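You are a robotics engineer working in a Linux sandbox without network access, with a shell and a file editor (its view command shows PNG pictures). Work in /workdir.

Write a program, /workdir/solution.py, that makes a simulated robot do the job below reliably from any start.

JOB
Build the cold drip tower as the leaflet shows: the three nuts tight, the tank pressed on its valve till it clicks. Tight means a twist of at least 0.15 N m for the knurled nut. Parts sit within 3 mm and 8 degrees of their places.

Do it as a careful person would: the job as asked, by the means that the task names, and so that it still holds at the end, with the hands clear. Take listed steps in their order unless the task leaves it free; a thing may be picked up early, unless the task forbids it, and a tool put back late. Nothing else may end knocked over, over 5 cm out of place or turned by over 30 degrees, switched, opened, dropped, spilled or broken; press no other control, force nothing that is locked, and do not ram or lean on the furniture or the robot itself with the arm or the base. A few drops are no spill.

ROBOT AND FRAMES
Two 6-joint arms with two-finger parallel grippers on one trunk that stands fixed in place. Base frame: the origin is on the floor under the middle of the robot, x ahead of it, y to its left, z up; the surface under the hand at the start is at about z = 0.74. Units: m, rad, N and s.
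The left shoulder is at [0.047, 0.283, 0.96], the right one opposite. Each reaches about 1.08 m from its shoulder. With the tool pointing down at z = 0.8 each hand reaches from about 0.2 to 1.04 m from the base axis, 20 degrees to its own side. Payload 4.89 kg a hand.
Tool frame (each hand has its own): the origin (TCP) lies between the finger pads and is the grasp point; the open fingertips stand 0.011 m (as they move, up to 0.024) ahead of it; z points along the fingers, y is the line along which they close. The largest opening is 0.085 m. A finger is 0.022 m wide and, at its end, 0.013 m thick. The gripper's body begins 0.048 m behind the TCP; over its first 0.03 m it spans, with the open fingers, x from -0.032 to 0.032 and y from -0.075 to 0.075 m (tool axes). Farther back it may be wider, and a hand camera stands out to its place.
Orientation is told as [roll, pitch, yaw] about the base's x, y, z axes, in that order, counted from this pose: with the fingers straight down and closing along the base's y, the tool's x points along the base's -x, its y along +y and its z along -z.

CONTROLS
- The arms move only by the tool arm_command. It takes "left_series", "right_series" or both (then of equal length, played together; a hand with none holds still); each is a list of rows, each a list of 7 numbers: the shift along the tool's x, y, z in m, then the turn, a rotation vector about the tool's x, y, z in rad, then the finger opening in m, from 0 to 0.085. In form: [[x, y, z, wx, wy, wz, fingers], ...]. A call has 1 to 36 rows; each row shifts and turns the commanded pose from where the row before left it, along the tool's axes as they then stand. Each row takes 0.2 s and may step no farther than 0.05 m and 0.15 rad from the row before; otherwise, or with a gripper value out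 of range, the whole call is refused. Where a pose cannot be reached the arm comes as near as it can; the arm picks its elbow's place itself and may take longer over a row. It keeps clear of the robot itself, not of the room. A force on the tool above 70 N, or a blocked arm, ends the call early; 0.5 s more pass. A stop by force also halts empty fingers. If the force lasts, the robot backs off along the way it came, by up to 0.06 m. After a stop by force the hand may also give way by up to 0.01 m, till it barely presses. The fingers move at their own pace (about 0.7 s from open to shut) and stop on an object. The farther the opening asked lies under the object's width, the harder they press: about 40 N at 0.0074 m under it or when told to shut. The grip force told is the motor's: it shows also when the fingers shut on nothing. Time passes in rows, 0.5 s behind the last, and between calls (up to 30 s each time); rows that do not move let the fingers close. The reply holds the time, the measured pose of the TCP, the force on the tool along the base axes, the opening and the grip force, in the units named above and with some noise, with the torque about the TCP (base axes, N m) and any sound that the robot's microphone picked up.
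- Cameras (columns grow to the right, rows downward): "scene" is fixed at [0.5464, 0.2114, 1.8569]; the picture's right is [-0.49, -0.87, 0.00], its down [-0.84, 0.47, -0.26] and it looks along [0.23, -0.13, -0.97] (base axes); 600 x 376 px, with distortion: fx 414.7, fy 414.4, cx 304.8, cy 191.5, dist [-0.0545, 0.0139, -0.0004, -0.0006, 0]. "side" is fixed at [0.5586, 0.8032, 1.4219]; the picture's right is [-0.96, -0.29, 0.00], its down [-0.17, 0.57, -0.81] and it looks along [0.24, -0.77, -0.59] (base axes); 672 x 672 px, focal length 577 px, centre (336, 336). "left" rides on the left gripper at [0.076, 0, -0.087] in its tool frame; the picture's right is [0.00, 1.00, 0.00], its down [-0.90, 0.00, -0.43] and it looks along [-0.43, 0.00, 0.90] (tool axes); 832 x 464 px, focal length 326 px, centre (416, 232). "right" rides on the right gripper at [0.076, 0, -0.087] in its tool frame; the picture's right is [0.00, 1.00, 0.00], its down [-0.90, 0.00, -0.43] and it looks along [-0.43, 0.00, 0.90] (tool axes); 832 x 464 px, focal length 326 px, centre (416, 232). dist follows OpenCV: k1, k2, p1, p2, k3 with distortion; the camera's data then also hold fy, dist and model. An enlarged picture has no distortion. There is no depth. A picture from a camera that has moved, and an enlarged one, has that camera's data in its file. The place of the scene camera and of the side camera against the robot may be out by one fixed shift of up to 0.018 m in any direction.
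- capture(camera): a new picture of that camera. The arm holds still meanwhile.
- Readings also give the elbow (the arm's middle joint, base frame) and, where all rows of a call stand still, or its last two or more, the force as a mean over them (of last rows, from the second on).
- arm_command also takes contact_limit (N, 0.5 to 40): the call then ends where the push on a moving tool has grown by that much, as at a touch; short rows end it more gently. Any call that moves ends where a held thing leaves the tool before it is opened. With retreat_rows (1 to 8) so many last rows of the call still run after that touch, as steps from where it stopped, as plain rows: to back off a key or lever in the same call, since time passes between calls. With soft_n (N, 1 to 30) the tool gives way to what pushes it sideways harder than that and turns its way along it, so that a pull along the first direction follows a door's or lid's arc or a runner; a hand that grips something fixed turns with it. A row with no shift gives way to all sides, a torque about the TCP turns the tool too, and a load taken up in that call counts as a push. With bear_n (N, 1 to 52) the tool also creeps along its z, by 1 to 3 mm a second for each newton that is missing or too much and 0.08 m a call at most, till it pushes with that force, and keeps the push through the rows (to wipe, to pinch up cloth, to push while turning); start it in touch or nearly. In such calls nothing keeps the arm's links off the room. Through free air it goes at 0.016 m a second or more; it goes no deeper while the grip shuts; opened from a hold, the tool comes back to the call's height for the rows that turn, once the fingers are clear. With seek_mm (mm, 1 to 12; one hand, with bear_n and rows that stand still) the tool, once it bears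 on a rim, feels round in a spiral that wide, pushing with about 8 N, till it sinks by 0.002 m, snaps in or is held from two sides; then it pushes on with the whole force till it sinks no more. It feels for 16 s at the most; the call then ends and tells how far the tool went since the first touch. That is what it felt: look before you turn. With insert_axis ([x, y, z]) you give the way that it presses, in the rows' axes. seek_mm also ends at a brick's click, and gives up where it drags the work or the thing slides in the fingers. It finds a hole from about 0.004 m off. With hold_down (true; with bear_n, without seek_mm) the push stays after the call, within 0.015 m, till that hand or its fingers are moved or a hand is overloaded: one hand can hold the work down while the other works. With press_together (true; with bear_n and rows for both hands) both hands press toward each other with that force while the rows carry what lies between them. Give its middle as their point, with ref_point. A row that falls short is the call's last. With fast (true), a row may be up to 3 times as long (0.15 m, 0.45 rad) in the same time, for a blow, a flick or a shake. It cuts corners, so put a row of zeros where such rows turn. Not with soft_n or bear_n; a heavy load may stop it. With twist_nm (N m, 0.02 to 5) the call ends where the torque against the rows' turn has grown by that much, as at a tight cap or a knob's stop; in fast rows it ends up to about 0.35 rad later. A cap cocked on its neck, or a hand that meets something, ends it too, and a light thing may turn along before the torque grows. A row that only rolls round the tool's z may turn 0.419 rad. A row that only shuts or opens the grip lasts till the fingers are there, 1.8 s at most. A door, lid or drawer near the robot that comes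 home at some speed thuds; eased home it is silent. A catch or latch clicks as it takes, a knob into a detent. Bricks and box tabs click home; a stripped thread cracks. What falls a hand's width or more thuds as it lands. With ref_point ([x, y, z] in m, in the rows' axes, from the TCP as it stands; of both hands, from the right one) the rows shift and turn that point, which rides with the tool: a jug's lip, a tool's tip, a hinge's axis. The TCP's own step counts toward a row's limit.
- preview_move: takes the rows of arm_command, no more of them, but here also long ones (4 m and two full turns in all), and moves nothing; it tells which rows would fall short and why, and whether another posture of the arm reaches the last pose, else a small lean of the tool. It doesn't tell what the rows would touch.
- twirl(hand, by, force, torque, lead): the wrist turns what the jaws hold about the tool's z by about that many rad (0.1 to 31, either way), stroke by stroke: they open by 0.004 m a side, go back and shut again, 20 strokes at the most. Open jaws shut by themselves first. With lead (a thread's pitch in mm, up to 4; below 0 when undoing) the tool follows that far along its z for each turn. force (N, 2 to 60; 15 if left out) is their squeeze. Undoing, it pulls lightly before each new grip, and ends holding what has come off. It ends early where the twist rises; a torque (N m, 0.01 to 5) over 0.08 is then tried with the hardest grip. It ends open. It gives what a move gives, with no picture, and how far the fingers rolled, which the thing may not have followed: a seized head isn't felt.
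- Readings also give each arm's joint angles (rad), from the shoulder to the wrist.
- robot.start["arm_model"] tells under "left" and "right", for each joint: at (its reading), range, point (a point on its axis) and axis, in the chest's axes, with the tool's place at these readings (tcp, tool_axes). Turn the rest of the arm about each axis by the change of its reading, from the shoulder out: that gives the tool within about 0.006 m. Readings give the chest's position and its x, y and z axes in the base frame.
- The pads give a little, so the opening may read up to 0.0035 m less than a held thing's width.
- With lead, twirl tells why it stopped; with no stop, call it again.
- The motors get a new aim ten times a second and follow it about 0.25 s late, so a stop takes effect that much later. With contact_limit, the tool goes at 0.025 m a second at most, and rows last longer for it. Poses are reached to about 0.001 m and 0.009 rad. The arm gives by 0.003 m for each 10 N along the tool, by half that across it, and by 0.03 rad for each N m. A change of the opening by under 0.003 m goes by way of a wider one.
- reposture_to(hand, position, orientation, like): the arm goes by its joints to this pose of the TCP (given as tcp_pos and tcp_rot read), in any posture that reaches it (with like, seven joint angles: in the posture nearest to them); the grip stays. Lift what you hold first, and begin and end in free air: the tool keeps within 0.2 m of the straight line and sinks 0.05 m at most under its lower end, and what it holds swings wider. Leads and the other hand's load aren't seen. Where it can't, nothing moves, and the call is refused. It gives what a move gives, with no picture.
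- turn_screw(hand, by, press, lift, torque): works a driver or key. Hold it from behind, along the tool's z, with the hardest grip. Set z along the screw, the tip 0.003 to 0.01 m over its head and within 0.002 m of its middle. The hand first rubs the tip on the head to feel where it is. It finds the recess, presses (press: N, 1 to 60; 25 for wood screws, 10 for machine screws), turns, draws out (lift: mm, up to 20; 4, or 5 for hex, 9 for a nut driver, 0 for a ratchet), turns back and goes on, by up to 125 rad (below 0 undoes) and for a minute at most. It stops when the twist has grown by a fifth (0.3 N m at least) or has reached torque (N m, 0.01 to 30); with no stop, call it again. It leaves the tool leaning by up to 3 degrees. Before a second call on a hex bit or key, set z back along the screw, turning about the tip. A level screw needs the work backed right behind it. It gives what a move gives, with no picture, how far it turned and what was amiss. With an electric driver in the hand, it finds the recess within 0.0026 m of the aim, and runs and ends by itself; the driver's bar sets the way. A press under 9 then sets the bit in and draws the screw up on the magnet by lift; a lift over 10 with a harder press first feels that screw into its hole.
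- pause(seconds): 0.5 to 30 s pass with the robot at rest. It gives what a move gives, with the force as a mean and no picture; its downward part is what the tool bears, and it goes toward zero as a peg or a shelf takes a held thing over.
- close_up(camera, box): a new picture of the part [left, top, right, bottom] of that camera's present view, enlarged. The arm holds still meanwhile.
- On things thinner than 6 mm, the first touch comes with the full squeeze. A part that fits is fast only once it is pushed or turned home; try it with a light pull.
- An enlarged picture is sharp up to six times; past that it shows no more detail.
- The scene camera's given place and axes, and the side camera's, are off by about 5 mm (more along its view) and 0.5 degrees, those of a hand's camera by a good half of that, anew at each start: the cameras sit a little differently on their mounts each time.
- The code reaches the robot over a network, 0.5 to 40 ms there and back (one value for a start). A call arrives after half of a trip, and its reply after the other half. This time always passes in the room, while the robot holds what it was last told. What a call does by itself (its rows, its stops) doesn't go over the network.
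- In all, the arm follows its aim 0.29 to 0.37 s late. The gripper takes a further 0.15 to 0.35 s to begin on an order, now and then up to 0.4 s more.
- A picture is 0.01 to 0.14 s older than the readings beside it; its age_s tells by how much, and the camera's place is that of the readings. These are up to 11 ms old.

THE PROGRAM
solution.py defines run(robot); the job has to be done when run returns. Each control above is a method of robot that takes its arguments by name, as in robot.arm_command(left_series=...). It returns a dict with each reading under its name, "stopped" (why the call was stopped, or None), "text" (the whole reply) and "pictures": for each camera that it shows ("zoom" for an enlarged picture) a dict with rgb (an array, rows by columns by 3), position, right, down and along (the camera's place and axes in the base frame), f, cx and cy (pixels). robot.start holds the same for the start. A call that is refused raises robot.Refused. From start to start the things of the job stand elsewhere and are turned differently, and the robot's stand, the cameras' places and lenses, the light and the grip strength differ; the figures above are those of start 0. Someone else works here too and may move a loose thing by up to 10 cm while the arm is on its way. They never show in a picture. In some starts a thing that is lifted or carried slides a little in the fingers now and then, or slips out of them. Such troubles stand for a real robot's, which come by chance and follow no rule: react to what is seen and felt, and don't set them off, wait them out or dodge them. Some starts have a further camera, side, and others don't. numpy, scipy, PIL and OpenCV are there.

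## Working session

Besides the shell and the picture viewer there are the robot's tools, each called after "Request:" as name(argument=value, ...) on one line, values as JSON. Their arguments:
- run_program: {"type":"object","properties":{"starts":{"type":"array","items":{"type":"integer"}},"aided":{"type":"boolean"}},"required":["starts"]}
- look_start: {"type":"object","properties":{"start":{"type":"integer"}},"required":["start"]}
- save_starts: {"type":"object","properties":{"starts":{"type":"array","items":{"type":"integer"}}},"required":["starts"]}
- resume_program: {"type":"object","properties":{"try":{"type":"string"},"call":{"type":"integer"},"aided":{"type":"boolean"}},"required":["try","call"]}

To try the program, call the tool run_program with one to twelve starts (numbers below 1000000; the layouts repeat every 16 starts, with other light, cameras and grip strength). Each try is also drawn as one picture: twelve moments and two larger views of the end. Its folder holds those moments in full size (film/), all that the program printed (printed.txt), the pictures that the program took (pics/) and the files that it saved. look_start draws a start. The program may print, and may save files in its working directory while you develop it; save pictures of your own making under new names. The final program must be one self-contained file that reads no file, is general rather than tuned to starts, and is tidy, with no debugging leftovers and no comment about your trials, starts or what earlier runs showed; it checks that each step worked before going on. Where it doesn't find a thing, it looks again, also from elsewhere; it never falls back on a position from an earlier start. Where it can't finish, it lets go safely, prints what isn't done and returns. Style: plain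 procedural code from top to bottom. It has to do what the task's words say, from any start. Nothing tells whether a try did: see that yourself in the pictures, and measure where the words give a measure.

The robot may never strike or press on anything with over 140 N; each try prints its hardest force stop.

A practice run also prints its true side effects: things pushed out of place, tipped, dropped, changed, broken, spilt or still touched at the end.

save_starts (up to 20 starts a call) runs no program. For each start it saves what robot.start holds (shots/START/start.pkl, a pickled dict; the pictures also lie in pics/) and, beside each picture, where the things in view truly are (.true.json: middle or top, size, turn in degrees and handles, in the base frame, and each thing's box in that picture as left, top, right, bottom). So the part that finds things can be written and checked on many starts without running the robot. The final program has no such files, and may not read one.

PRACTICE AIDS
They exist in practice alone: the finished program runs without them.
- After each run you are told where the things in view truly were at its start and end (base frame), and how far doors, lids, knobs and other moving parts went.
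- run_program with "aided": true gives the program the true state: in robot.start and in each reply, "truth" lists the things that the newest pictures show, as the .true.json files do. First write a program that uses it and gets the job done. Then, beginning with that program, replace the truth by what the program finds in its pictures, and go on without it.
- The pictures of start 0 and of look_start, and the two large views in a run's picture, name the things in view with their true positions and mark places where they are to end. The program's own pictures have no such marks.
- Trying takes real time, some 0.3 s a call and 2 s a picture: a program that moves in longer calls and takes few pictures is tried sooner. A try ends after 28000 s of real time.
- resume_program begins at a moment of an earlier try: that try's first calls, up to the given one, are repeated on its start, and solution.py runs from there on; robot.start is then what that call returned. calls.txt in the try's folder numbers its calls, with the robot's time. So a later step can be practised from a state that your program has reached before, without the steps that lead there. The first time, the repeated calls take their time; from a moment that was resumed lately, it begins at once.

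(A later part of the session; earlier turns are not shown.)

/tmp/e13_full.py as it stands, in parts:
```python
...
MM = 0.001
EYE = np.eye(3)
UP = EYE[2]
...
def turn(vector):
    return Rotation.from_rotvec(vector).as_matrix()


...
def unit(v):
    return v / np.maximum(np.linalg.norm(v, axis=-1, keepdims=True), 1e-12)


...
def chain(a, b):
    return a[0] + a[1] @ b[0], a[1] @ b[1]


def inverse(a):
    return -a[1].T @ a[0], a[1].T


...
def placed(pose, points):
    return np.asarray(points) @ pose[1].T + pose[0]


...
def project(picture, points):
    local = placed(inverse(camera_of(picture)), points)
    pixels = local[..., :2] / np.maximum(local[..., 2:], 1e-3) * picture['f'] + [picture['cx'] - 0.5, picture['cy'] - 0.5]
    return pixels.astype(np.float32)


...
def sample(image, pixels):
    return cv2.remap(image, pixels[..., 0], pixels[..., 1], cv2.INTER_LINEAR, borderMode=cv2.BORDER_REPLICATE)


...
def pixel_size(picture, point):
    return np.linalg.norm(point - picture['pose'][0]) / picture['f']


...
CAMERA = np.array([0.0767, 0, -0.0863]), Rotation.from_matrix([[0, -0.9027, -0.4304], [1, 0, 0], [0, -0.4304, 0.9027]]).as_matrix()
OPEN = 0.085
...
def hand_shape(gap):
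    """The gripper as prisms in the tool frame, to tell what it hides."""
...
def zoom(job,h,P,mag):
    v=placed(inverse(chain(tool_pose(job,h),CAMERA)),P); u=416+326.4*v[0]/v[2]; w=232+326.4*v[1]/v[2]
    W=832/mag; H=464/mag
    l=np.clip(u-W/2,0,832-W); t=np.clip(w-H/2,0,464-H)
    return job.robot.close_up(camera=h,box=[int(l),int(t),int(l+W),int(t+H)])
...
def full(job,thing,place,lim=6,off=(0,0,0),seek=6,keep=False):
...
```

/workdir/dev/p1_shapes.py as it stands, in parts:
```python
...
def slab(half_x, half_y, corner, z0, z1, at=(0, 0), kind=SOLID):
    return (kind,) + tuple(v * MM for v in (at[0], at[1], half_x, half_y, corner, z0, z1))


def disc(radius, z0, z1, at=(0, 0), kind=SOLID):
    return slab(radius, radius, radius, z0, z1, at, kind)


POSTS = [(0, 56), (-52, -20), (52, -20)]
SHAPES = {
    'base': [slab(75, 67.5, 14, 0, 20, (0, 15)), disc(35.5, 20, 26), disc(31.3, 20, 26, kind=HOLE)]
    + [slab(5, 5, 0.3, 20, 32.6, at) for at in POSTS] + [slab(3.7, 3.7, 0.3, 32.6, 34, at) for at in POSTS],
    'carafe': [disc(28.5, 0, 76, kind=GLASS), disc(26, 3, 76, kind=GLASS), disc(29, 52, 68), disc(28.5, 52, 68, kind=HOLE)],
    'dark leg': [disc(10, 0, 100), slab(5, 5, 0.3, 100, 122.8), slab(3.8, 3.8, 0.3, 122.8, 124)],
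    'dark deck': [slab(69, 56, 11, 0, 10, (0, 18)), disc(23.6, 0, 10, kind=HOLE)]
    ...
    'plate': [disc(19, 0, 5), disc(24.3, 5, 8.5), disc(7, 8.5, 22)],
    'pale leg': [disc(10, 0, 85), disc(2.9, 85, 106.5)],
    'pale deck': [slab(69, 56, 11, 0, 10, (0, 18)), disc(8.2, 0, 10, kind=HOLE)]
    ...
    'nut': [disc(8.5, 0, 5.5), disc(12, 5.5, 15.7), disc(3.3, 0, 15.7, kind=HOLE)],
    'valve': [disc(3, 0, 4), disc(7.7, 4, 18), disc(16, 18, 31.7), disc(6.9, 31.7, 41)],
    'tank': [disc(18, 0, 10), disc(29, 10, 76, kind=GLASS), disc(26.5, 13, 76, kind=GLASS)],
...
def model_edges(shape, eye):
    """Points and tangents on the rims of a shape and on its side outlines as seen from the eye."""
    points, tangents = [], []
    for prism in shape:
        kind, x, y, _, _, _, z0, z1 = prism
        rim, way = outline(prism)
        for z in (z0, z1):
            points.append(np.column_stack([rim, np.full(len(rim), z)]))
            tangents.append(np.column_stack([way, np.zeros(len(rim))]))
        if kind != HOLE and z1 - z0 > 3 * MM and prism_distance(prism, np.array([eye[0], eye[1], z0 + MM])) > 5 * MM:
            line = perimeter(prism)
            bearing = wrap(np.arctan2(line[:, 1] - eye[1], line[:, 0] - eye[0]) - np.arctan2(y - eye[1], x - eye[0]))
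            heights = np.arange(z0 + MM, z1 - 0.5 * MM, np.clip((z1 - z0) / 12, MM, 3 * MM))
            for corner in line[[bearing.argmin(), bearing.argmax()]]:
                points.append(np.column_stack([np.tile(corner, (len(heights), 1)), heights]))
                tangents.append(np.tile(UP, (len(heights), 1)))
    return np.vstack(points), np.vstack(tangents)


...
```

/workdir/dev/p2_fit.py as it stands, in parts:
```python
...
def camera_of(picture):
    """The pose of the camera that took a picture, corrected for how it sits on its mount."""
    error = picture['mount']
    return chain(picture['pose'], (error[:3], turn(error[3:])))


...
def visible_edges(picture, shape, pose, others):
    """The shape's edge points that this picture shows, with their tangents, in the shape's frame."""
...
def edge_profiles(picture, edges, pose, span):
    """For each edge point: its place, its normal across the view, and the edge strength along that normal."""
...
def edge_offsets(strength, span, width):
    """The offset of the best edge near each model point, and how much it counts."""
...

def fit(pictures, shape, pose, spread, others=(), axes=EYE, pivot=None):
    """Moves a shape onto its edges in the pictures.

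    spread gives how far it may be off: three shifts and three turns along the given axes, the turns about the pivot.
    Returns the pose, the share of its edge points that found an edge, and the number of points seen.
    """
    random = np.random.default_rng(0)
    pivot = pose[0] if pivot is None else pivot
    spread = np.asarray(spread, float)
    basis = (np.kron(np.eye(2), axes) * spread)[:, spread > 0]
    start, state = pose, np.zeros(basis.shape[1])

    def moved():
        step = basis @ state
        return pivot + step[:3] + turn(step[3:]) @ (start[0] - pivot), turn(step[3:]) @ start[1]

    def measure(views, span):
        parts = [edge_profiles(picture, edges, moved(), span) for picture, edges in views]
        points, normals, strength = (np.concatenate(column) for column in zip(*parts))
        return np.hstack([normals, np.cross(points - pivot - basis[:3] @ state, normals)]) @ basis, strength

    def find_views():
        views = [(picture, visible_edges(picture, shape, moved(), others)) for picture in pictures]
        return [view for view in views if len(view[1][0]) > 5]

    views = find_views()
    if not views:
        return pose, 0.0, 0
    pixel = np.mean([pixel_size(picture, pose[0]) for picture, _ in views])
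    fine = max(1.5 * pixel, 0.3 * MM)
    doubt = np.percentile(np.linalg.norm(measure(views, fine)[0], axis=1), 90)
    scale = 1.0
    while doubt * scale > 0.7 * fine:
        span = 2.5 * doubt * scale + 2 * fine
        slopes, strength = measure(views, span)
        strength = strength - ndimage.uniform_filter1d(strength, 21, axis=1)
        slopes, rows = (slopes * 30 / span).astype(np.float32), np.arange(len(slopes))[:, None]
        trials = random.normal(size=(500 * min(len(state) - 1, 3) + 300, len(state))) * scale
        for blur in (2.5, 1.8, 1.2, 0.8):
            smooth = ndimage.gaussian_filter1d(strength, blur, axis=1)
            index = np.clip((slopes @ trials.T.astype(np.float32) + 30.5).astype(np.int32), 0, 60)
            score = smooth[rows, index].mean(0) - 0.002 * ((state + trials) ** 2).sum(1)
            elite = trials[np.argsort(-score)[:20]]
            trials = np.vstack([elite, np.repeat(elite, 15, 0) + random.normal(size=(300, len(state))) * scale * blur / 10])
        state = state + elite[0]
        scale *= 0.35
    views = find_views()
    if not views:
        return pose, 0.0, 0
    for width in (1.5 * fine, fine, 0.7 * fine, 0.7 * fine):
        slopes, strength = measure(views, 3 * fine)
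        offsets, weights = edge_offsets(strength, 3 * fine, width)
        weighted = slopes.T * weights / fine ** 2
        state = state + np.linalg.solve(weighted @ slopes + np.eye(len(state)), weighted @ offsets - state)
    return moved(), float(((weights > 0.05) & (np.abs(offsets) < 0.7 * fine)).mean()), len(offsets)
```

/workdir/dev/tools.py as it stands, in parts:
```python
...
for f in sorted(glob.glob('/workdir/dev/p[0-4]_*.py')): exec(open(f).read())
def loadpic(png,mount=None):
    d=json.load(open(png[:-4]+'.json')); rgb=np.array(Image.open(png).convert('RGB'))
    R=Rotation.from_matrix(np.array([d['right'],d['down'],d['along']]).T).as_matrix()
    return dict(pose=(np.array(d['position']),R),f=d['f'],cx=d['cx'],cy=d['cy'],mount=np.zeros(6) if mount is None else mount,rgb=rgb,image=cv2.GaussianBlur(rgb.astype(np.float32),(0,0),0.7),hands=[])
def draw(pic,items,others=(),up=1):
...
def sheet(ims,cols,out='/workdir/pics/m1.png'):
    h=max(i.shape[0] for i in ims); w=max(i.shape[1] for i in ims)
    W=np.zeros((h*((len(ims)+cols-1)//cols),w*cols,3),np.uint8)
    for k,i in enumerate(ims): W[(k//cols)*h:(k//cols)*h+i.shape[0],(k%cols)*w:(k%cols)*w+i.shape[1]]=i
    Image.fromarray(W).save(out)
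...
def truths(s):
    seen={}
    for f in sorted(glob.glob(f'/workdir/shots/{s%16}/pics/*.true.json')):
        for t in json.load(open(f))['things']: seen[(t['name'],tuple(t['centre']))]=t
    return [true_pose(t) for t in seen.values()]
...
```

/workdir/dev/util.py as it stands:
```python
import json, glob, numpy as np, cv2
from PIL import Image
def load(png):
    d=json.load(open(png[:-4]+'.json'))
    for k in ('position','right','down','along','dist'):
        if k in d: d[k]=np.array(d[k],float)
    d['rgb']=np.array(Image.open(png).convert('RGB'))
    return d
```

```bash
cd /workdir; ls runs/019_start64/ runs/019_start48 | tr '\n' ' '; cat >> dev/tools.py <<'E'

def loadrec(run,k):
    r=pickle.load(open(f'/workdir/runs/{run}/rec{k:02d}.pkl','rb'))
    for p in r['pics']: p['rgb']=p['image']; p['image']=p['image'].astype(np.float32)
    return r
def show(p): return (255*(p['rgb']/255.)**0.7).astype(np.uint8)[::-1,::-1]
E
python3 - <<'E'
exec(open('/workdir/dev/tools.py').read())
ims=[]
for k in (3,9,10):
    r=loadrec('019_start64',k); print(k,r['tag'],r['name'],[(p['hand'],round(p['f']),p['rgb'].shape) for p in r['pics']])
    ims+=[show(p) for p in r['pics']]
sheet(ims,2)
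E
```

```text
runs/019_start48: calls.txt film film.png log.txt pics printed.txt rec01.pkl rec02.pkl rec03.pkl rec04.pkl rec05.pkl rec06.pkl rec07.pkl rec08.pkl rec09.pkl rec10.pkl rec11.pkl rec12.pkl rec13.pkl rec14.pkl rec15.pkl rec16.pkl rec17.pkl rec18.pkl solution.py  runs/019_start64/: calls.txt film film.png log.txt pics printed.txt rec01.pkl rec02.pkl rec03.pkl rec04.pkl rec05.pkl rec06.pkl rec07.pkl rec08.pkl rec09.pkl rec10.pkl rec11.pkl rec12.pkl rec13.pkl rec14.pkl solution.py 3 over dark leg [('right', 594, (464, 832, 3)), ('left', 685, (464, 832, 3))]
9 over dark deck [('left', 495, (464, 832, 3)), ('right', 1221, (464, 832, 3))]
10 done dark deck [('left', 685, (464, 832, 3)), ('right', 1312, (464, 832, 3))]
```

View /workdir/pics/m1.png

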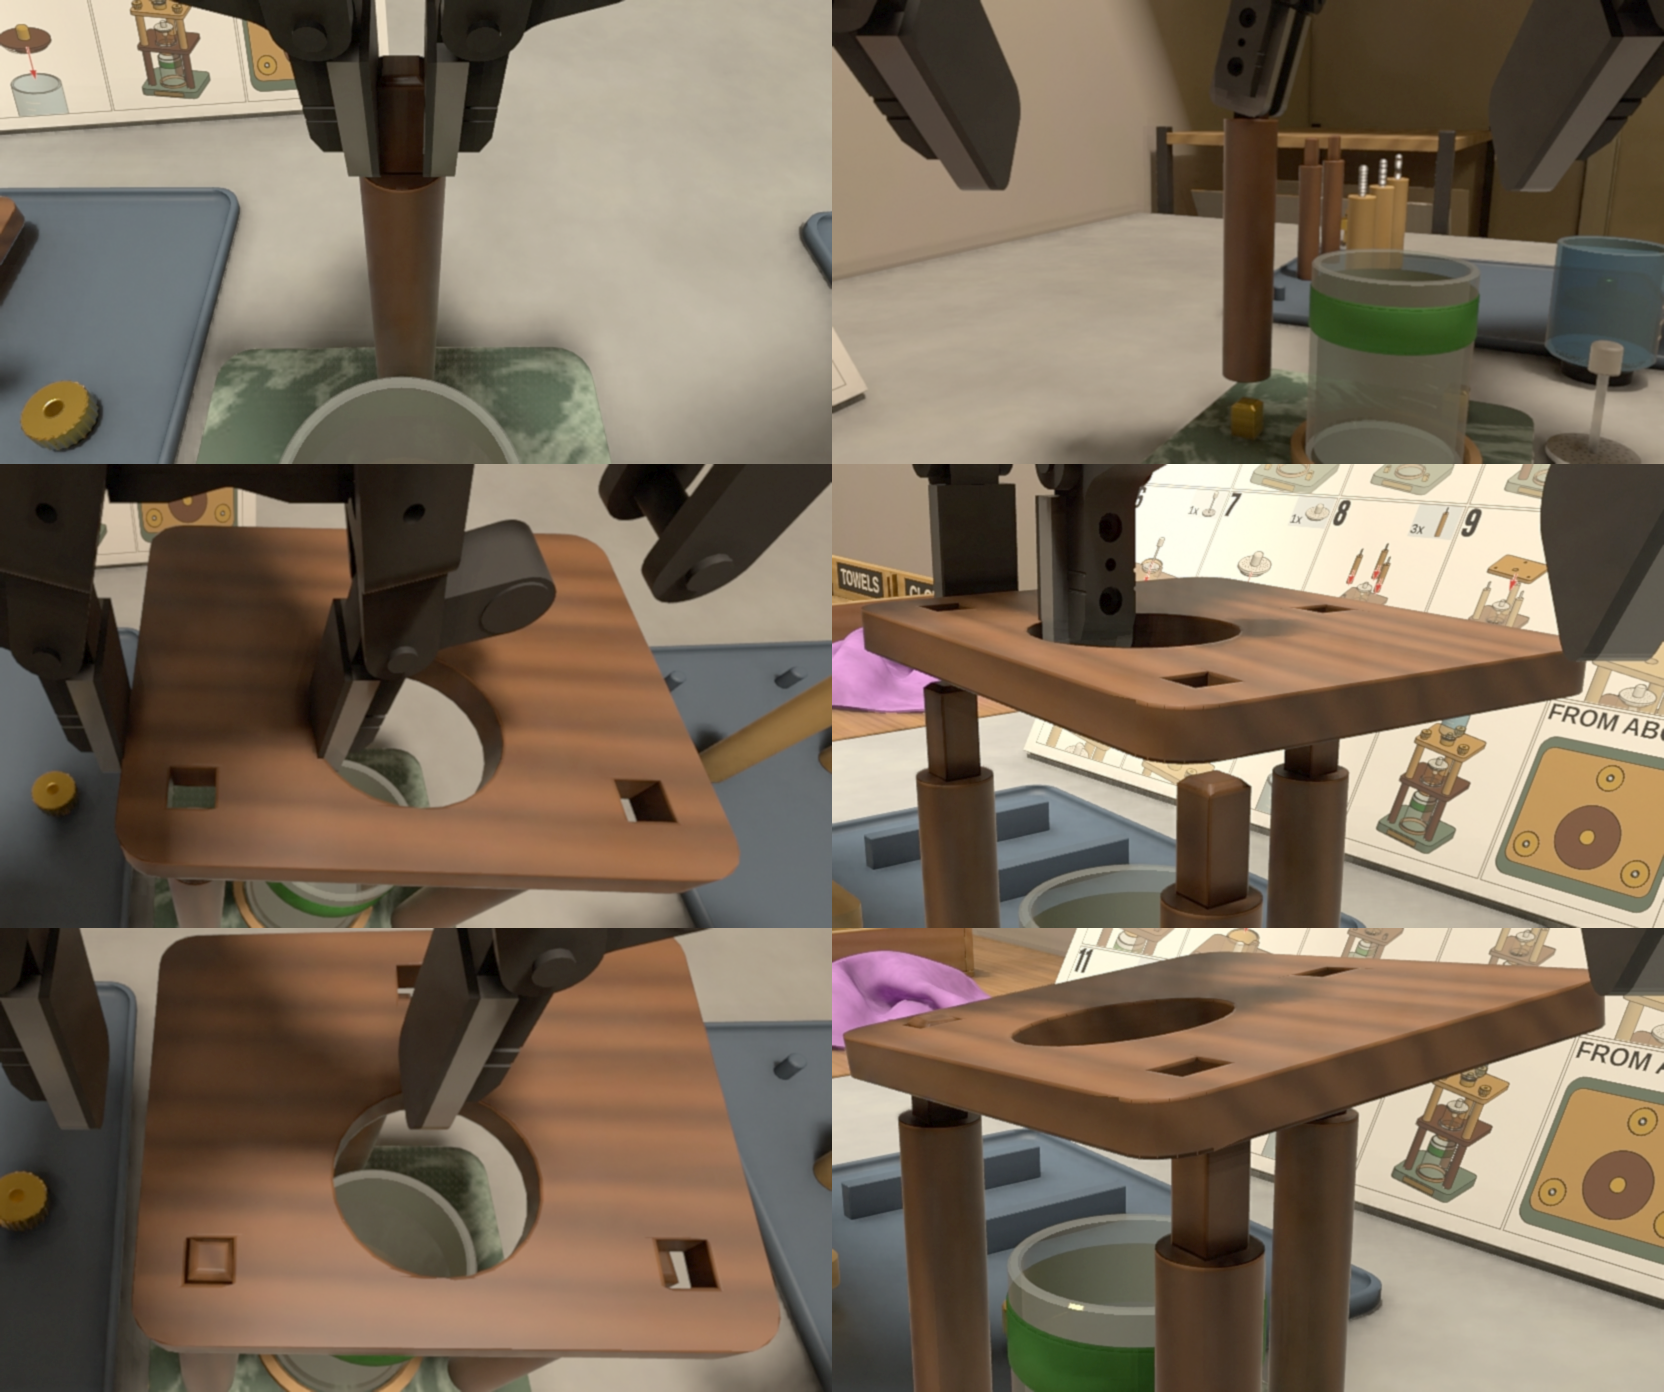

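```bash
cd /workdir; python3 - <<'E'
exec(open('/workdir/dev/tools.py').read())
def cr(p,P,half_mm,out=330):
    u,v=project(p,np.array([P]))[0]; h=half_mm*MM/pixel_size(p,np.array(P))
    M=np.array([[-2*h/out,0,u+h],[0,-2*h/out,v+h]])
    return cv2.warpAffine((255*(p['rgb']/255.)**0.6).astype(np.uint8),M,(out,out),flags=cv2.INTER_CUBIC|cv2.WARP_INVERSE_MAP)
ims=[]
r=loadrec('019_start64',9); ims+=[cr(r['pics'][1],(0.752,0.023,0.878),14),cr(r['pics'][1],(0.752,0.127,0.878),14)]
r=loadrec('019_start48',1); ims+=[cr(r['pics'][1],(0.828,0.075,0.772),18)]
r=loadrec('019_start48',7); ims+=[cr(r['pics'][1],(0.752,0.023,0.862),18)]
for k in (9,11,13,15,17):
    r=loadrec('019_start48',k); print(r['name'],r['tag'],[round(p['f']) for p in r['pics']]); ims+=[cr(r['pics'][1],r['things'][r['index']][1][0]+UP*0.004,{'nut':20,'valve':30}.get(r['name'],40))]
for k in (11,13):
    r=loadrec('019_start64',k); print(r['name'],r['tag']); ims+=[cr(r['pics'][1],r['things'][r['index']][1][0]+UP*0.03,45)]
r=loadrec('019_start48',16); ims+=[cr(r['pics'][1],(0.772,0.075,0.88),60)]
sheet(ims,4)
E
```

```text
nut over [1025, 1870]
nut over [1052, 1954]
valve over [746, 1530]
tank over [514, 912]
lid over [870, 1940]
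cup over
sieve over
```

View /workdir/pics/m1.png

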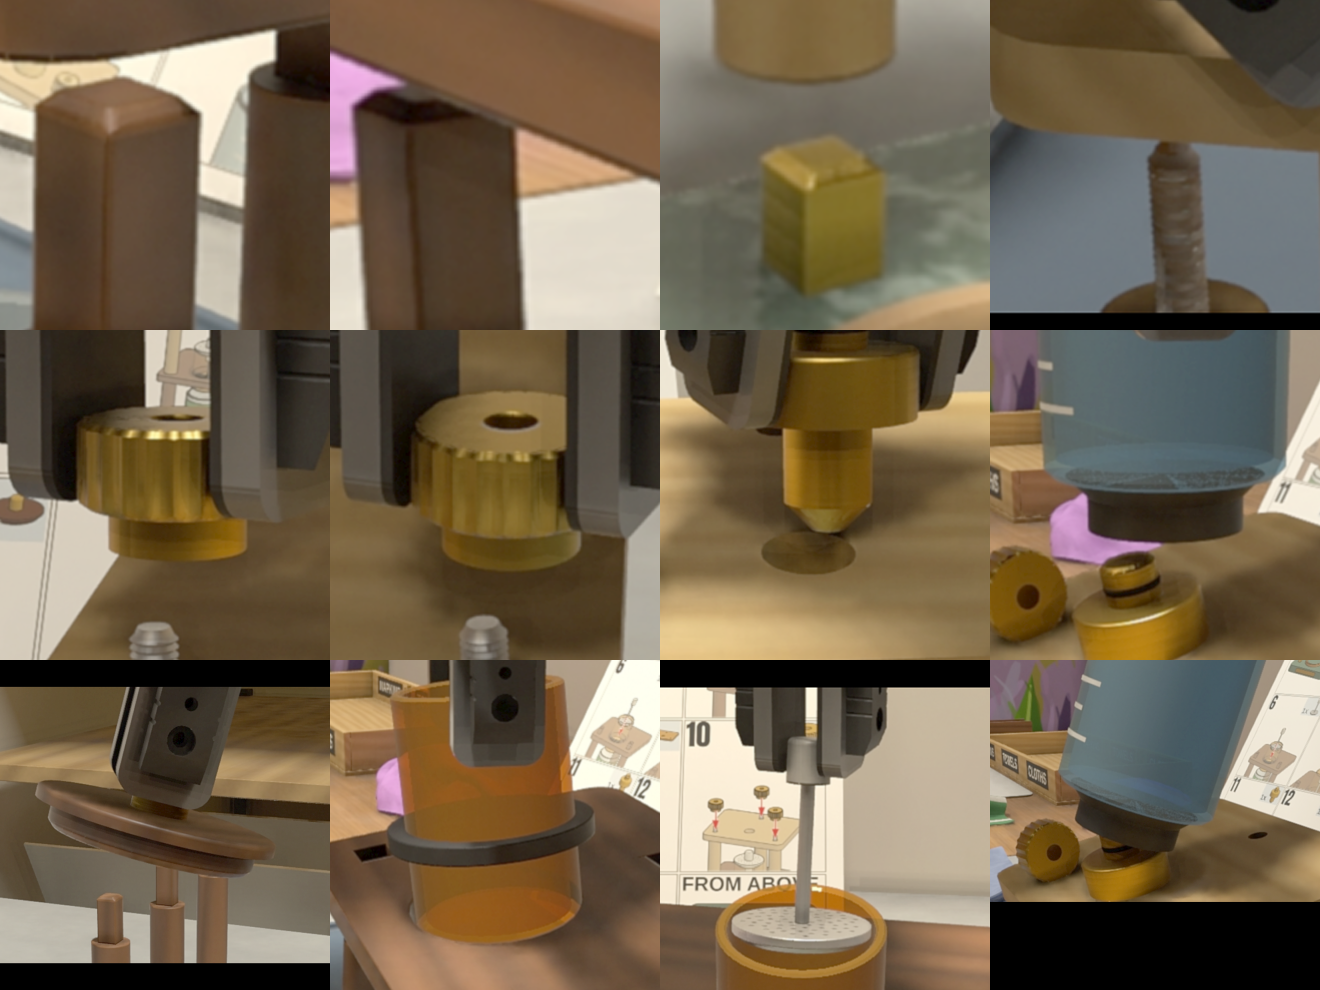

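```bash
cd /workdir; cat dev/cal.py; cat dev/e5.py; python3 -c "
import pickle,numpy as np
np.set_printoptions(precision=1,suppress=True,linewidth=200)
c=pickle.load(open('dev/cal.pkl','rb'))
for k,v in c.items(): print(k,np.array(v)*1000)"
```

```text
import sys; sys.path.insert(0,'/workdir/dev')
from util import *
from scipy.spatial.transform import Rotation as Rot
from scipy.optimize import least_squares
import pickle
def rv(v): return Rot.from_rotvec(v).as_matrix()
def cam(d,off=np.zeros(6)):
    R=np.array([d['right'],d['down'],d['along']]).T
    U,_,Vt=np.linalg.svd(R); R=U@Vt
    return d['position']+R@off[:3], R@rv(off[3:])
def proj(d,off,P):
    C,R=cam(d,off); v=(P-C)@R
    return np.stack([d['cx']+d['f']*v[...,0]/v[...,2]-0.5,d['cy']+d['f']*v[...,1]/v[...,2]-0.5],-1)
def back(d,off,uv,z):
    C,R=cam(d,off); r=np.stack([(uv[...,0]+0.5-d['cx'])/d['f'],(uv[...,1]+0.5-d['cy'])/d['f'],np.ones(uv.shape[:-1])],-1)@R.T
    return C+r*((z-C[2])/r[...,2])[...,None]
def rect(d,off,c,z,res=0.0003,n=600):
    g=(np.arange(n)-n/2)*res
    P=np.stack(list(np.meshgrid(c[0]+g,c[1]+g))+[np.full((n,n),z)],-1)
    uv=proj(d,off,P).astype(np.float32)
    return cv2.remap(d['rgb'],uv[...,0],uv[...,1],cv2.INTER_LINEAR),uv
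def calib(pics,hands,c,z0=0.762,verbose=False):
    x=np.zeros(13); x[12]=z0
    for it,sr in enumerate((36,6)):
        R=[]
        for d,h in zip(pics,hands):
            im,uv=rect(d,x[6*h:6*h+6],c,x[12]); f=im.astype(np.float32)+4
            g=np.log(f[...,1]); hp=cv2.GaussianBlur(g,(0,0),1.2)-cv2.GaussianBlur(g,(0,0),7)
            b=cv2.GaussianBlur(f,(0,0),1.5)
            m=((b[...,1]>0.97*b[...,0])&(im.sum(2)>0)).astype(np.uint8)
            R.append((hp,uv,cv2.erode(m,np.ones((37,37),np.uint8))))
        M=[]
        w=16
        for i in range(len(pics)):
            for j in range(i):
                a,b=R[i],R[j]
                for v in range(60,541,20):
                    for u in range(60,541,20):
                        if not a[2][v,u]: continue
                        t=a[0][v-w:v+w+1,u-w:u+w+1]
                        if t.std()<0.03: continue
                        s=cv2.matchTemplate(b[0][v-w-sr:v+w+sr+1,u-w-sr:u+w+sr+1],t,cv2.TM_CCOEFF_NORMED)
                        k=np.unravel_index(s.argmax(),s.shape)
                        if s.max()<0.85 or min(k)==0 or max(k)==2*sr: continue
                        dy=0.5*(s[k[0]-1,k[1]]-s[k[0]+1,k[1]])/(s[k[0]-1,k[1]]-2*s[k]+s[k[0]+1,k[1]])
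                        dx=0.5*(s[k[0],k[1]-1]-s[k[0],k[1]+1])/(s[k[0],k[1]-1]-2*s[k]+s[k[0],k[1]+1])
                        q=cv2.getRectSubPix(np.ascontiguousarray(b[1][...,0]),(1,1),(u+k[1]-sr+dx,v+k[0]-sr+dy))[0,0],cv2.getRectSubPix(np.ascontiguousarray(b[1][...,1]),(1,1),(u+k[1]-sr+dx,v+k[0]-sr+dy))[0,0]
                        M.append((i,j,*a[1][v,u],*q))
        M=np.array(M)
        def res(x):
            A=np.zeros((len(M),3)); B=A.copy()
            for i,(d,h) in enumerate(zip(pics,hands)):
                k=M[:,0]==i; A[k]=back(d,x[6*h:6*h+6],M[k,2:4],x[12])
                k=M[:,1]==i; B[k]=back(d,x[6*h:6*h+6],M[k,4:6],x[12])
            return ((A-B)[:,:2]*1000).ravel()
        r=least_squares(res,x,loss='soft_l1',f_scale=0.1,x_scale=0.001); x=r.x
    e=r.fun.reshape(-1,2)
    if verbose:
        for i in range(len(pics)):
            for j in range(i):
                k=(M[:,0]==i)&(M[:,1]==j)
                if k.any(): print(i,j,k.sum(),np.median(e[k],0).round(2),end=' | ')
    return x,len(M),np.median(np.abs(e))
if __name__=='__main__':
    out={}
    for s in range(16):
        run=glob.glob(f'/workdir/runs/00[67]_start{s}')[0]
        pics=[load(f) for f in sorted(glob.glob(run+'/pics/*zoom.png'))]
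        b=[t for f in glob.glob(f'/workdir/shots/{s}/pics/*.true.json') for t in json.load(open(f))['things'] if t['name']=='tower base'][0]
        x,n,e=calib(pics,[0,0,0,1,1,1],b['centre'],verbose=s==0)
        out[s]=x
        print(s,n,round(e,3),(x[:12]*1000).round(1),round(x[12],5))
    pickle.dump(out,open('/workdir/dev/cal.pkl','wb'))
def run(robot):
    begin(robot)
    T={}
    for t in robot.start['truth']: T.setdefault(t['name'],[]).append(tpose(t))
    c,yaw=T['tower base'][0]
    h='left'
    R=tool(yaw+np.pi/2-0.8,0)
    off,yaw=pick(h,'tower base',c,0.0375,0.0704,R,squeeze=0.012)
    site=np.array([0.772,0.05,0.74]); Y=-np.pi/2
    put(h,'tower base',site,off,rv([0,0,Y-yaw])@R,0.005,lim=12,high=0.76)
    site,Y=where('tower base',cams=(h,))
    move(h,[0.6,0.3,1.05],tool(0,0))
    h='right'
    off,_=pick(h,'coffee carafe',T['coffee carafe'][0][0],0.066,0.057,squeeze=0.005)
    put(h,'coffee carafe',site+[0,0,0.02],off,tool(0,0),0.007,high=0.89)
    for k,(p,yaw) in enumerate(sorted(T['dark leg'],key=lambda t:-t[0][1])):
        R=tool(yaw+np.pi/2,0)
        off,yaw=pick(h,'dark leg',p,0.126,0.010,R,op=0.03,hover=0.05)
        put(h,'dark leg',site+rv([0,0,Y])@POSTS[[1,0,2][k]]+[0,0,0.02],rv([0,0,Y-yaw])@off,rv([0,0,Y-yaw])@R,0.014,lim=12,high=0.90)
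    move(h,[0.6,-0.3,1.05],tool(0,0))
    h='left'
    p,yaw=T['dark deck'][0]
    R=tool(yaw,0)
    g=p+rv([0,0,yaw])@[0,0.047,0]
    move(h,[g[0],g[1],0.86],R,gap=0.07,hold=2)
    p,yaw=where('dark deck',cams=(h,)); g=p+rv([0,0,yaw])@[0,0.0475,0]
    move(h,g+[0,0,0.04],R,gap=0.066,hold=2); settle(h,g+[0,0,0.04]); cap(h)
    touch(h,[0,0,-0.026],lim=5); grip(h,0.04); cap(h)
    off=pose(h)[0]-p
    move(h,AIM[h][0]+[0,0,0.03],step=0.005,hold=2); where('dark deck',cams=(h,))
    put(h,'dark deck',site+[0,0,0.12],rv([0,0,Y-yaw])@off,rv([0,0,Y-yaw])@R,0.024,lim=8,high=0.92,op=0.064)
0 [ -2.1  -1.9   4.6   2.    6.7  -9.6   0.6   0.3   3.    3.6   3.3  -2.1 759.2]
1 [  1.6  -1.9  -6.1   2.2   2.8   5.9   1.5  -0.7   5.    0.7   0.6  -1.6 759.6]
2 [ -2.6  -1.6   5.8  -4.2   9.7  -1.4  -2.1   0.5   7.9   0.4   1.7  -0.4 759.6]
3 [  0.1   4.8  -3.    1.2  -5.7  -3.3  -4.7   2.4  -2.3   1.3   3.    0.6 760. ]
4 [  0.5  -0.8  -6.6   3.1  -7.3   1.3   5.9   0.5  -1.    0.2  -9.6   1.2 760.2]
5 [  0.7  -2.8  -4.6  -4.    3.4  -3.6  -0.9  -1.3  -0.9  -1.1   8.4  -4.2 759.6]
6 [ -0.7   0.8   1.6  -4.6   1.6  -3.6   1.5   1.3   4.1  -1.1  -3.1   2.9 759.7]
7 [  1.1  -0.5   0.2   1.2   2.6   2.9  -2.3   0.5  -3.8  -1.1   1.8   5.4 759.5]
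8 [  0.7   1.3   3.    1.3  -5.7   2.1   0.1   3.4  -4.9  -4.7 -12.5   4.7 759.8]
9 [  1.5  -3.2   0.2  -4.   -3.2  -1.5   0.8   1.3  -0.4  -2.8   1.1  -2.4 759.5]
10 [  2.5   4.8 -19.6  -6.7 -17.   10.9   6.1   3.8 -15.2   1.6 -11.9   8.7 759.6]
11 [ -0.8   0.6   1.9   2.4   3.   -0.3  -3.8  -0.1   3.7  -0.3   5.4  -6.1 759.9]
12 [  1.    1.7  -4.    1.8  -2.3   0.6   1.8   6.1   3.7   2.3   0.2   1.2 759.3]
13 [  2.3   1.8  -4.1  -0.8   1.8  -3.8  -3.4  -4.2  -4.9  -2.4   4.3   0.5 759.5]
14 [  3.2   1.6   6.    4.5  -3.4   6.2   1.3  -1.3   4.5  -4.1   2.1  -2.6 759.5]
15 [ -4.2   2.1  -5.    5.8   3.6  -5.7  -1.3   3.    0.3   6.    6.4  -3.7 759.7]
```

```bash
cd /workdir; ls runs/006_start2/pics | grep png | tr '\n' ' '; python3 - <<'E'
exec(open('/workdir/dev/tools.py').read())
ims=[]
for s in (2,10,12):
    run=glob.glob(f'/workdir/runs/00[67]_start{s}')[0]
    for n in ('002_left','006_right'):
        ims.append(show(loadpic(f'{run}/pics/{n}.png')))
sheet(ims,2)
E
```

```text
000_left.png 000_right.png 000_scene.png 000_side.png 002_left.png 003_right.png 005_left.png 006_right.png 009_zoom.png 011_zoom.png 014_zoom.png 016_zoom.png 019_zoom.png 021_zoom.png 
```

View /workdir/pics/m1.png

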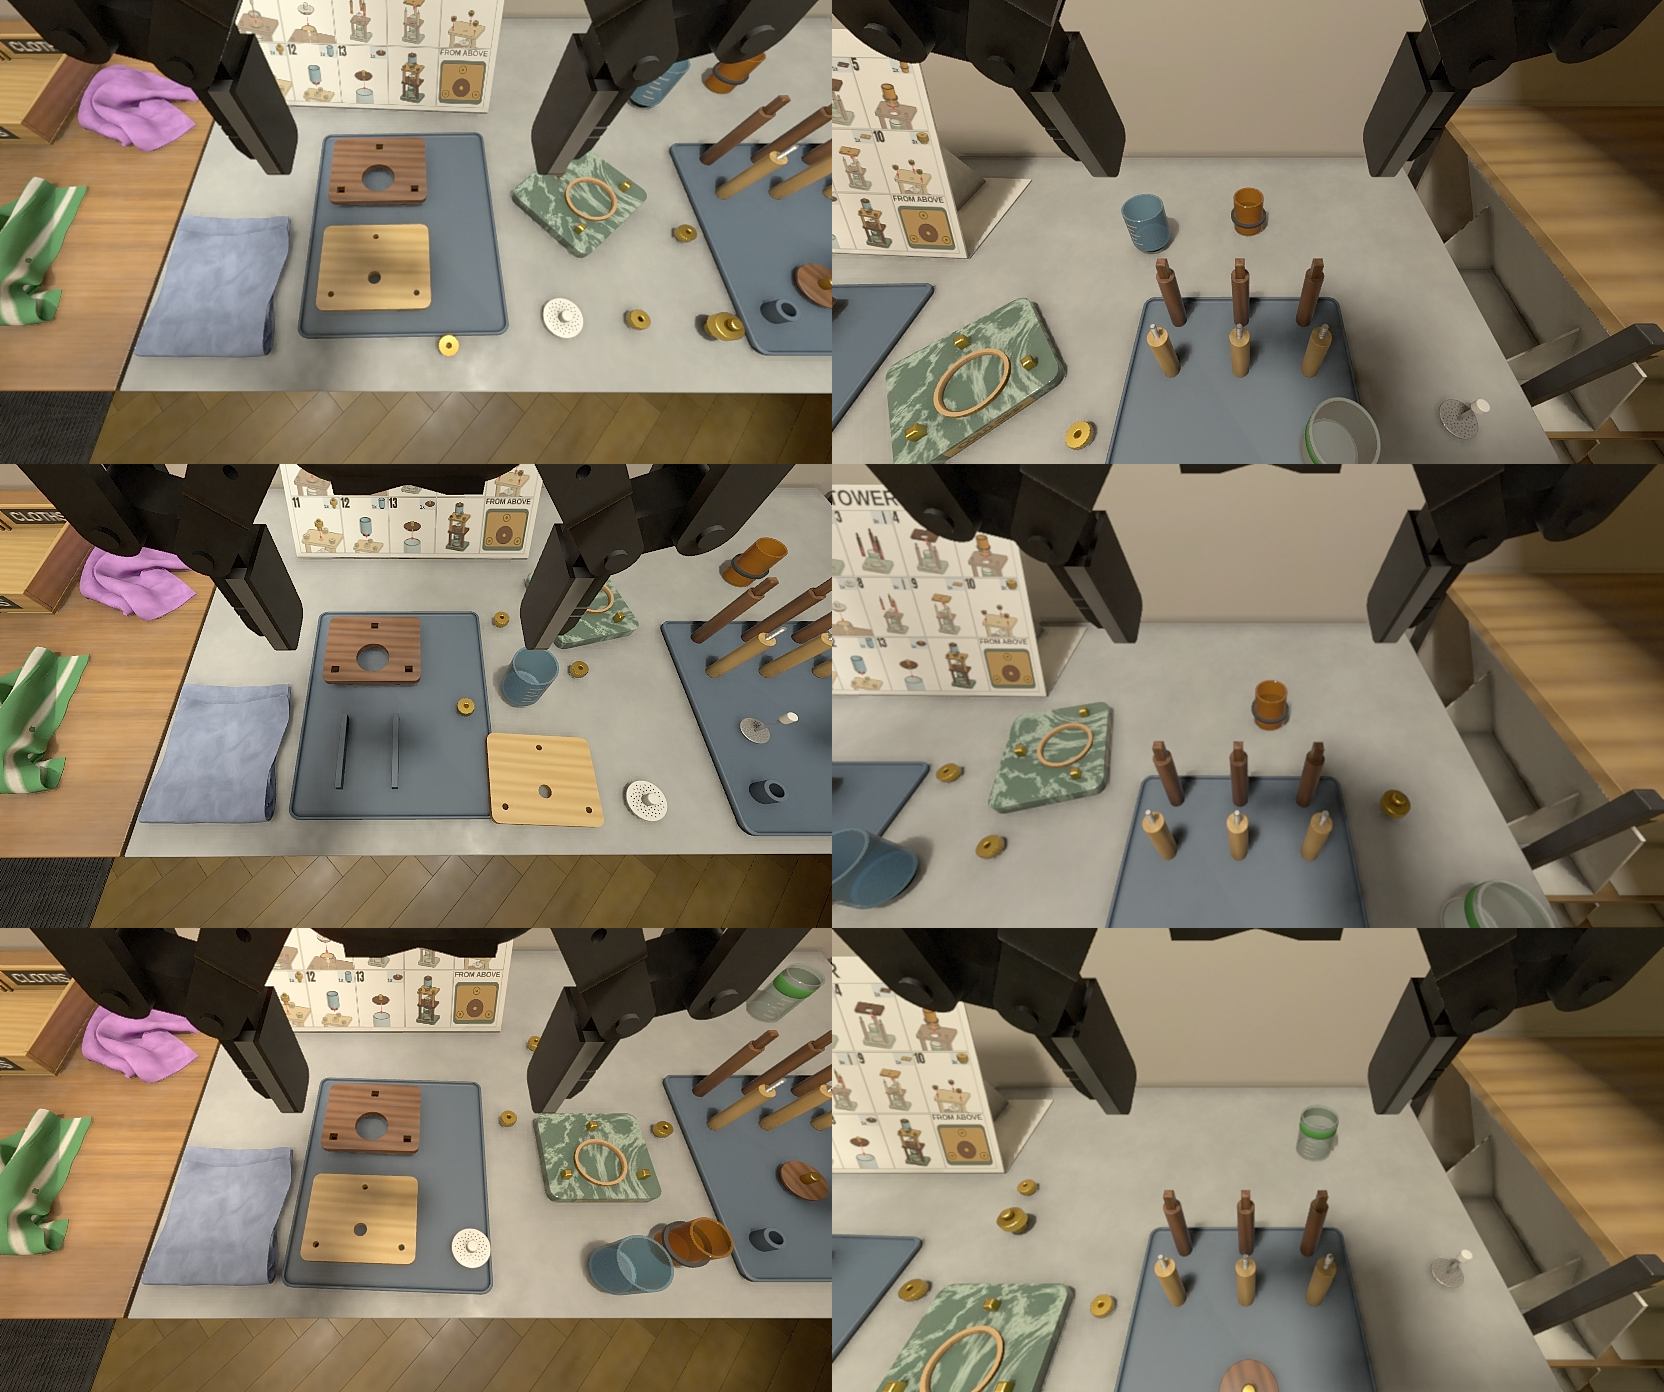

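```bash
cd /workdir; python3 - <<'E'
s=open('dev/p2_fit.py').read()
i=s.index("def fit(pictures")
s=s[:i]+'''def fit(pictures, shape, pose, spread, others=(), axes=EYE, pivot=None):
    """Moves a shape onto its edges in the pictures.

    spread gives how far it may be off: three shifts and three turns along the given axes, the turns about the pivot.
    The result holds the pose, the share of the edge points that found an edge (quality), and the edges found (marks).
    """
    random = np.random.default_rng(0)
    pivot = pose[0] if pivot is None else pivot
    spread = np.asarray(spread, float)
    basis = (np.kron(np.eye(2), axes) * spread)[:, spread > 0]
    state = np.zeros(basis.shape[1])

    def moved():
        step = basis @ state
        return pivot + step[:3] + turn(step[3:]) @ (pose[0] - pivot), turn(step[3:]) @ pose[1]

    def measure(span):
        parts = [edge_profiles(picture, edges, moved(), span) for picture, edges in views]
        points, normals, strength = (np.concatenate(column) for column in zip(*parts))
        return points, normals, np.hstack([normals, np.cross(points - pivot - basis[:3] @ state, normals)]) @ basis, strength

    def find_views():
        found = [(picture, visible_edges(picture, shape, moved(), others)) for picture in pictures]
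        return [view for view in found if len(view[1][0]) > 8]

    views = find_views()
    if not views:
        return SimpleNamespace(pose=pose, quality=0.0, marks=[])
    fine = max(1.5 * np.mean([pixel_size(picture, pose[0]) for picture, _ in views]), 0.3 * MM)
    doubt, scale = np.percentile(np.linalg.norm(measure(fine)[2], axis=1), 90), 1.0
    while doubt * scale > 0.7 * fine:
        span = 2.5 * doubt * scale + 2 * fine
        _, _, slopes, strength = measure(span)
        strength = strength - ndimage.uniform_filter1d(strength, 21, axis=1)
        rows = np.arange(0, len(slopes), 1 + len(slopes) // 500)[:, None]
        slopes = (slopes[rows[:, 0]] * 30 / span).astype(np.float32)
        trials = random.normal(size=(500 * min(len(state) - 1, 3) + 300, len(state))) * scale
        for blur in (2.5, 1.8, 1.2, 0.8):
            smooth = ndimage.gaussian_filter1d(strength, blur, axis=1)
            index = np.clip((slopes @ trials.T.astype(np.float32) + 30.5).astype(np.int32), 0, 60)
            score = smooth[rows, index].mean(0) - 0.002 * ((state + trials) ** 2).sum(1)
            elite = trials[np.argsort(-score)[:20]]
            trials = np.vstack([elite, np.repeat(elite, 15, 0) + random.normal(size=(300, len(state))) * scale * blur / 10])
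        state = state + elite[0]
        scale *= 0.35
    views = find_views() or views
    for width in (1.5 * fine, fine, 0.7 * fine, 0.7 * fine):
        points, normals, slopes, strength = measure(3 * fine)
        offsets, weights = edge_offsets(strength, 3 * fine, width)
        weighted = slopes.T * weights / fine ** 2
        state = state + np.linalg.solve(weighted @ slopes + np.eye(len(state)), weighted @ offsets - state)
    marks, first = [], 0
    for picture, (own_points, tangents) in views:
        part, camera = slice(first, first + len(tangents)), inverse(camera_of(picture))
        planes = unit(np.cross(placed(camera, points[part] + normals[part] * offsets[part, None]), tangents @ (camera[1] @ moved()[1]).T))
        marks.append((picture, own_points, planes, weights[part]))
        first += len(tangents)
    return SimpleNamespace(pose=moved(), quality=((weights > 0.05) & (np.abs(offsets) < 0.7 * fine)).mean(), marks=marks)


def adjust(fits, spreads, mount_spread):
    """Makes the fits of several things agree in all pictures, by small moves of the things and of both cameras' mounts.

    The fits get their new poses. Returns each mount's correction.
    """
    spread = np.concatenate([mount_spread, mount_spread] + list(spreads)) + 1e-7
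    state = np.zeros(len(spread))
    for loose in (30, 10, 4, 2, 1, 1):
        matrix, vector = np.diag(spread ** -2.0), -state / spread ** 2
        for k, found in enumerate(fits):
            step = state[12 + 6 * k:18 + 6 * k]
            for picture, own_points, planes, weights in found.marks:
                first = 6 * (picture['hand'] == 'right')
                camera = camera_of(dict(picture, mount=picture['mount'] + state[first:first + 6]))
                arms = own_points @ (turn(step[3:]) @ found.pose[1]).T
                local, normals = placed(inverse(camera), arms + found.pose[0] + step[:3]), planes @ camera[1].T
                slopes = np.hstack([-planes, -np.cross(local, planes), normals, np.cross(arms, normals)])
                errors, pixel = (local * planes).sum(1), pixel_size(picture, found.pose[0])
                trust = weights / (1 + (errors / (loose * pixel)) ** 2) / (1 + weights.sum() / 30) / (pixel ** 2 / 4 + (0.15 * MM) ** 2)
                index = np.r_[first:first + 6, 12 + 6 * k:18 + 6 * k]
                matrix[np.ix_(index, index)] += slopes.T * trust @ slopes
                vector[index] -= slopes.T @ (trust * errors)
        state += np.linalg.solve(matrix, vector)
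    for found, step in zip(fits, state[12:].reshape(-1, 6)):
        found.pose = found.pose[0] + step[:3], turn(step[3:]) @ found.pose[1]
    return {'left': state[:6], 'right': state[6:12]}


'''
open('dev/p2_fit.py','w').write(s)
s=open('dev/p1_shapes.py').read()
s=s.replace("[slab(5, 5, 0.3, 20, 32.6, at) for at in POSTS] + [slab(3.7, 3.7, 0.3, 32.6, 34, at) for at in POSTS]","[slab(5, 5, 0.3, 20, 32.5, at) for at in POSTS] + [slab(3.5, 3.5, 0.3, 34, 34, at) for at in POSTS]")
s=s.replace("slab(5, 5, 0.3, 100, 122.8), slab(3.8, 3.8, 0.3, 122.8, 124)","slab(5, 5, 0.3, 100, 122.5), slab(3.5, 3.5, 0.3, 124, 124)")
s=s.replace("disc(2.9, 85, 106.5)","disc(2.9, 85, 105.5), disc(1.8, 107, 107)")
s=s.replace("[disc(3, 0, 4), disc(7.7, 4, 18)","[disc(3, 0, 0), disc(7.7, 5, 18)")
s=s.replace("for z in (z0, z1):","for z in {z0, z1}:")
open('dev/p1_shapes.py','w').write(s)
s=open('dev/tools.py').read()
s=s.replace("hands=[])","hands=[(hand_shape(OPEN),chain((np.array(d['position']),R),inverse(CAMERA)))],hand=hand or ('left' if 'left' in png else 'right'))").replace("def loadpic(png,mount=None)","def loadpic(png,mount=None,hand=None)")
open('dev/tools.py','w').write(s)
E
cat > dev/t8.py <<'E'
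exec(open('/workdir/dev/tools.py').read())
import time
np.set_printoptions(precision=1,suppress=True,linewidth=200)
cal=pickle.load(open('/workdir/dev/cal.pkl','rb'))
MS=np.array([3,3,4,5,5,5])*MM
def calib(pics,items,others):
    fits=[]
    for n,pose in items:
        rnd=n not in('base','dark deck','pale deck','dark leg')
        F=None
        for p in pics:
            f=fit([p],SHAPES[n],pose,[4*MM,4*MM,4*MM,0.01,0.01,0 if rnd else 0.012],[o for o in others if o[1] is not pose])
            if f.quality>0.45:
                if F is None: F=f; F.pose=pose
                else: F.marks+=f.marks
        if F: fits.append(F)
    m=adjust(fits,[[0.01,0.01,0.2*MM,0.002,0.002,0.03]]*len(fits),MS)
    return np.r_[m['left'],m['right']],fits
def effect(d):
    out=[]
    for m in d.reshape(2,6):
        P=np.array([[0,-0.04,0.12],[0,-0.05,0.3]]); out+=list(np.linalg.norm((m[:3]+np.cross(m[3:],P))*[1,1,1],axis=1)*1000)
    return np.array(out)
if __name__=='__main__':
  for s in range(0,16,2):
    run=glob.glob(f'/workdir/runs/00[67]_start{s}')[0]; T=truths(s); others=[(SHAPES[n],p) for n,p in T]
    sv=[loadpic(f'{run}/pics/{n}.png') for n in ('002_left','003_right','005_left','006_right')]
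    zs=[loadpic(f,hand='left' if k<3 else 'right') for k,f in enumerate(sorted(glob.glob(run+'/pics/*zoom.png')))]
    t=time.time()
    a,fa=calib(sv,[t for t in T if t[0] in('base','dark deck','pale deck','dark leg','pale leg') and not(s==10 and t[0]=='pale deck')],others); t=time.time()-t
    b,fb=calib(zs,[t for t in T if t[0]=='base'],others)
    print(s,'survey-zoom',effect(a-b),'zoom-tex',effect(b-cal[s][:12]),'zoom',b*1000,[len(f.marks) for f in fa],len(fb[0].marks),round(t,1))
E
python3 dev/t8.py
```

```text
0 survey-zoom [1.7 1.8 1.3 1.4] zoom-tex [5.9 6.1 5.5 5.6] zoom [-1.4 -1.5 -1.4 -2.9  3.4 -8.   1.3 -0.1 -2.7 -3.5  0.5  0.6] [4, 4, 4, 4, 3, 3, 3, 3, 3] 6 4.6
2 survey-zoom [3.3 3.8 0.7 2.1] zoom-tex [3.  2.9 2.7 2.8] zoom [-1.2 -0.7  3.  -4.6  4.3 -0.3 -1.6  0.7  5.2 -2.3 -0.  -0.2] [4, 4, 4, 4, 3, 3, 3, 4, 3] 6 4.3
4 survey-zoom [1.6 1.7 3.3 2.3] zoom-tex [5.1 5.  4.9 4.8] zoom [-0.3 -2.9 -1.9  0.  -4.1 -0.3  4.5 -1.1  3.5 -1.5 -4.1 -1. ] [4, 4, 4, 4, 4, 3, 3, 3, 2] 6 4.5
6 survey-zoom [1.6 2.4 1.4 1.9] zoom-tex [1.3 1.4 0.9 0.9] zoom [-0.2  0.7  0.3 -6.8 -0.6 -3.4  1.3  0.5  3.1 -5.  -2.5  2.5] [4, 4, 4, 4, 3, 3, 3, 3, 2] 6 3.8
8 survey-zoom [1.9 2.5 0.9 1.7] zoom-tex [2.6 2.5 2.3 2.1] zoom [-0.1  0.3  5.3 -0.8 -1.5 -0.5 -1.6  2.8 -2.9 -5.7 -5.4  1. ] [4, 4, 4, 4, 4, 4, 3, 2, 2] 6 5.2
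10 survey-zoom [1.8 1.7 2.3 1.3] zoom-tex [14.4 14.1 13.3 13.1] zoom [-0.8  0.7 -6.  -9.3 -3.9  1.1  3.5 -0.2 -2.7 -1.3 -1.3 -1.6] [4, 4, 4, 4, 3, 3, 3, 3] 6 4.4
12 survey-zoom [1.6 1.6 2.3 1.6] zoom-tex [1.4 1.5 1.6 1.8] zoom [ 0.6  0.8 -5.5 -3.5 -0.8 -0.4  1.6  5.4  1.8 -2.9  1.3  1.3] [4, 4, 4, 4, 3, 3, 3, 3, 3] 6 4.4
14 survey-zoom [1.  1.4 2.2 2.1] zoom-tex [3.1 3.2 3.4 3.4] zoom [ 3.2  0.8  2.7 -1.9 -2.6  3.3  0.6 -0.9  1.1 -6.6  4.9 -3.4] [4, 4, 4, 4, 3, 3, 3, 3, 3] 6 4.1
```

```bash
cd /workdir; cat > dev/t9.py <<'E'
exec(open('/workdir/dev/t8.py').read().split("if __name__")[0])
out={}
for s in range(16):
    run=glob.glob(f'/workdir/runs/00[67]_start{s}')[0]; T=truths(s); others=[(SHAPES[n],p) for n,p in T]
    zs=[loadpic(f,hand='left' if k<3 else 'right') for k,f in enumerate(sorted(glob.glob(run+'/pics/*zoom.png')))]
    b,fb=calib(zs,[t for t in T if t[0]=='base'],others); out[s]=b,fb[0].pose
pickle.dump(out,open('/workdir/dev/cal2.pkl','wb'))
ims=[]
for s in (0,4,10,12):
    run=glob.glob(f'/workdir/runs/00[67]_start{s}')[0]
    for h,n in ((0,'005_left'),(1,'006_right')):
        p=loadpic(f'{run}/pics/{n}.png',out[s][0][6*h:6*h+6]); tool=chain(p['pose'],inverse(CAMERA))
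        ys,zs=np.meshgrid(np.arange(36,62,0.125)*MM,np.arange(-30,16,0.125)*MM)
        P=placed(tool,np.stack([np.full(ys.shape,0.011),ys,zs],-1))
        im=sample((255*(p['rgb']/255.)**0.5).astype(np.uint8),project(p,P)).copy()
        im[:,int((42.7-36)*8)]=(255,0,0); im[int((10.9+30)*8)]=(255,0,0)
        ims.append(im)
sheet(ims,8)
E
python3 dev/t9.py
```

```text
(no output)
```

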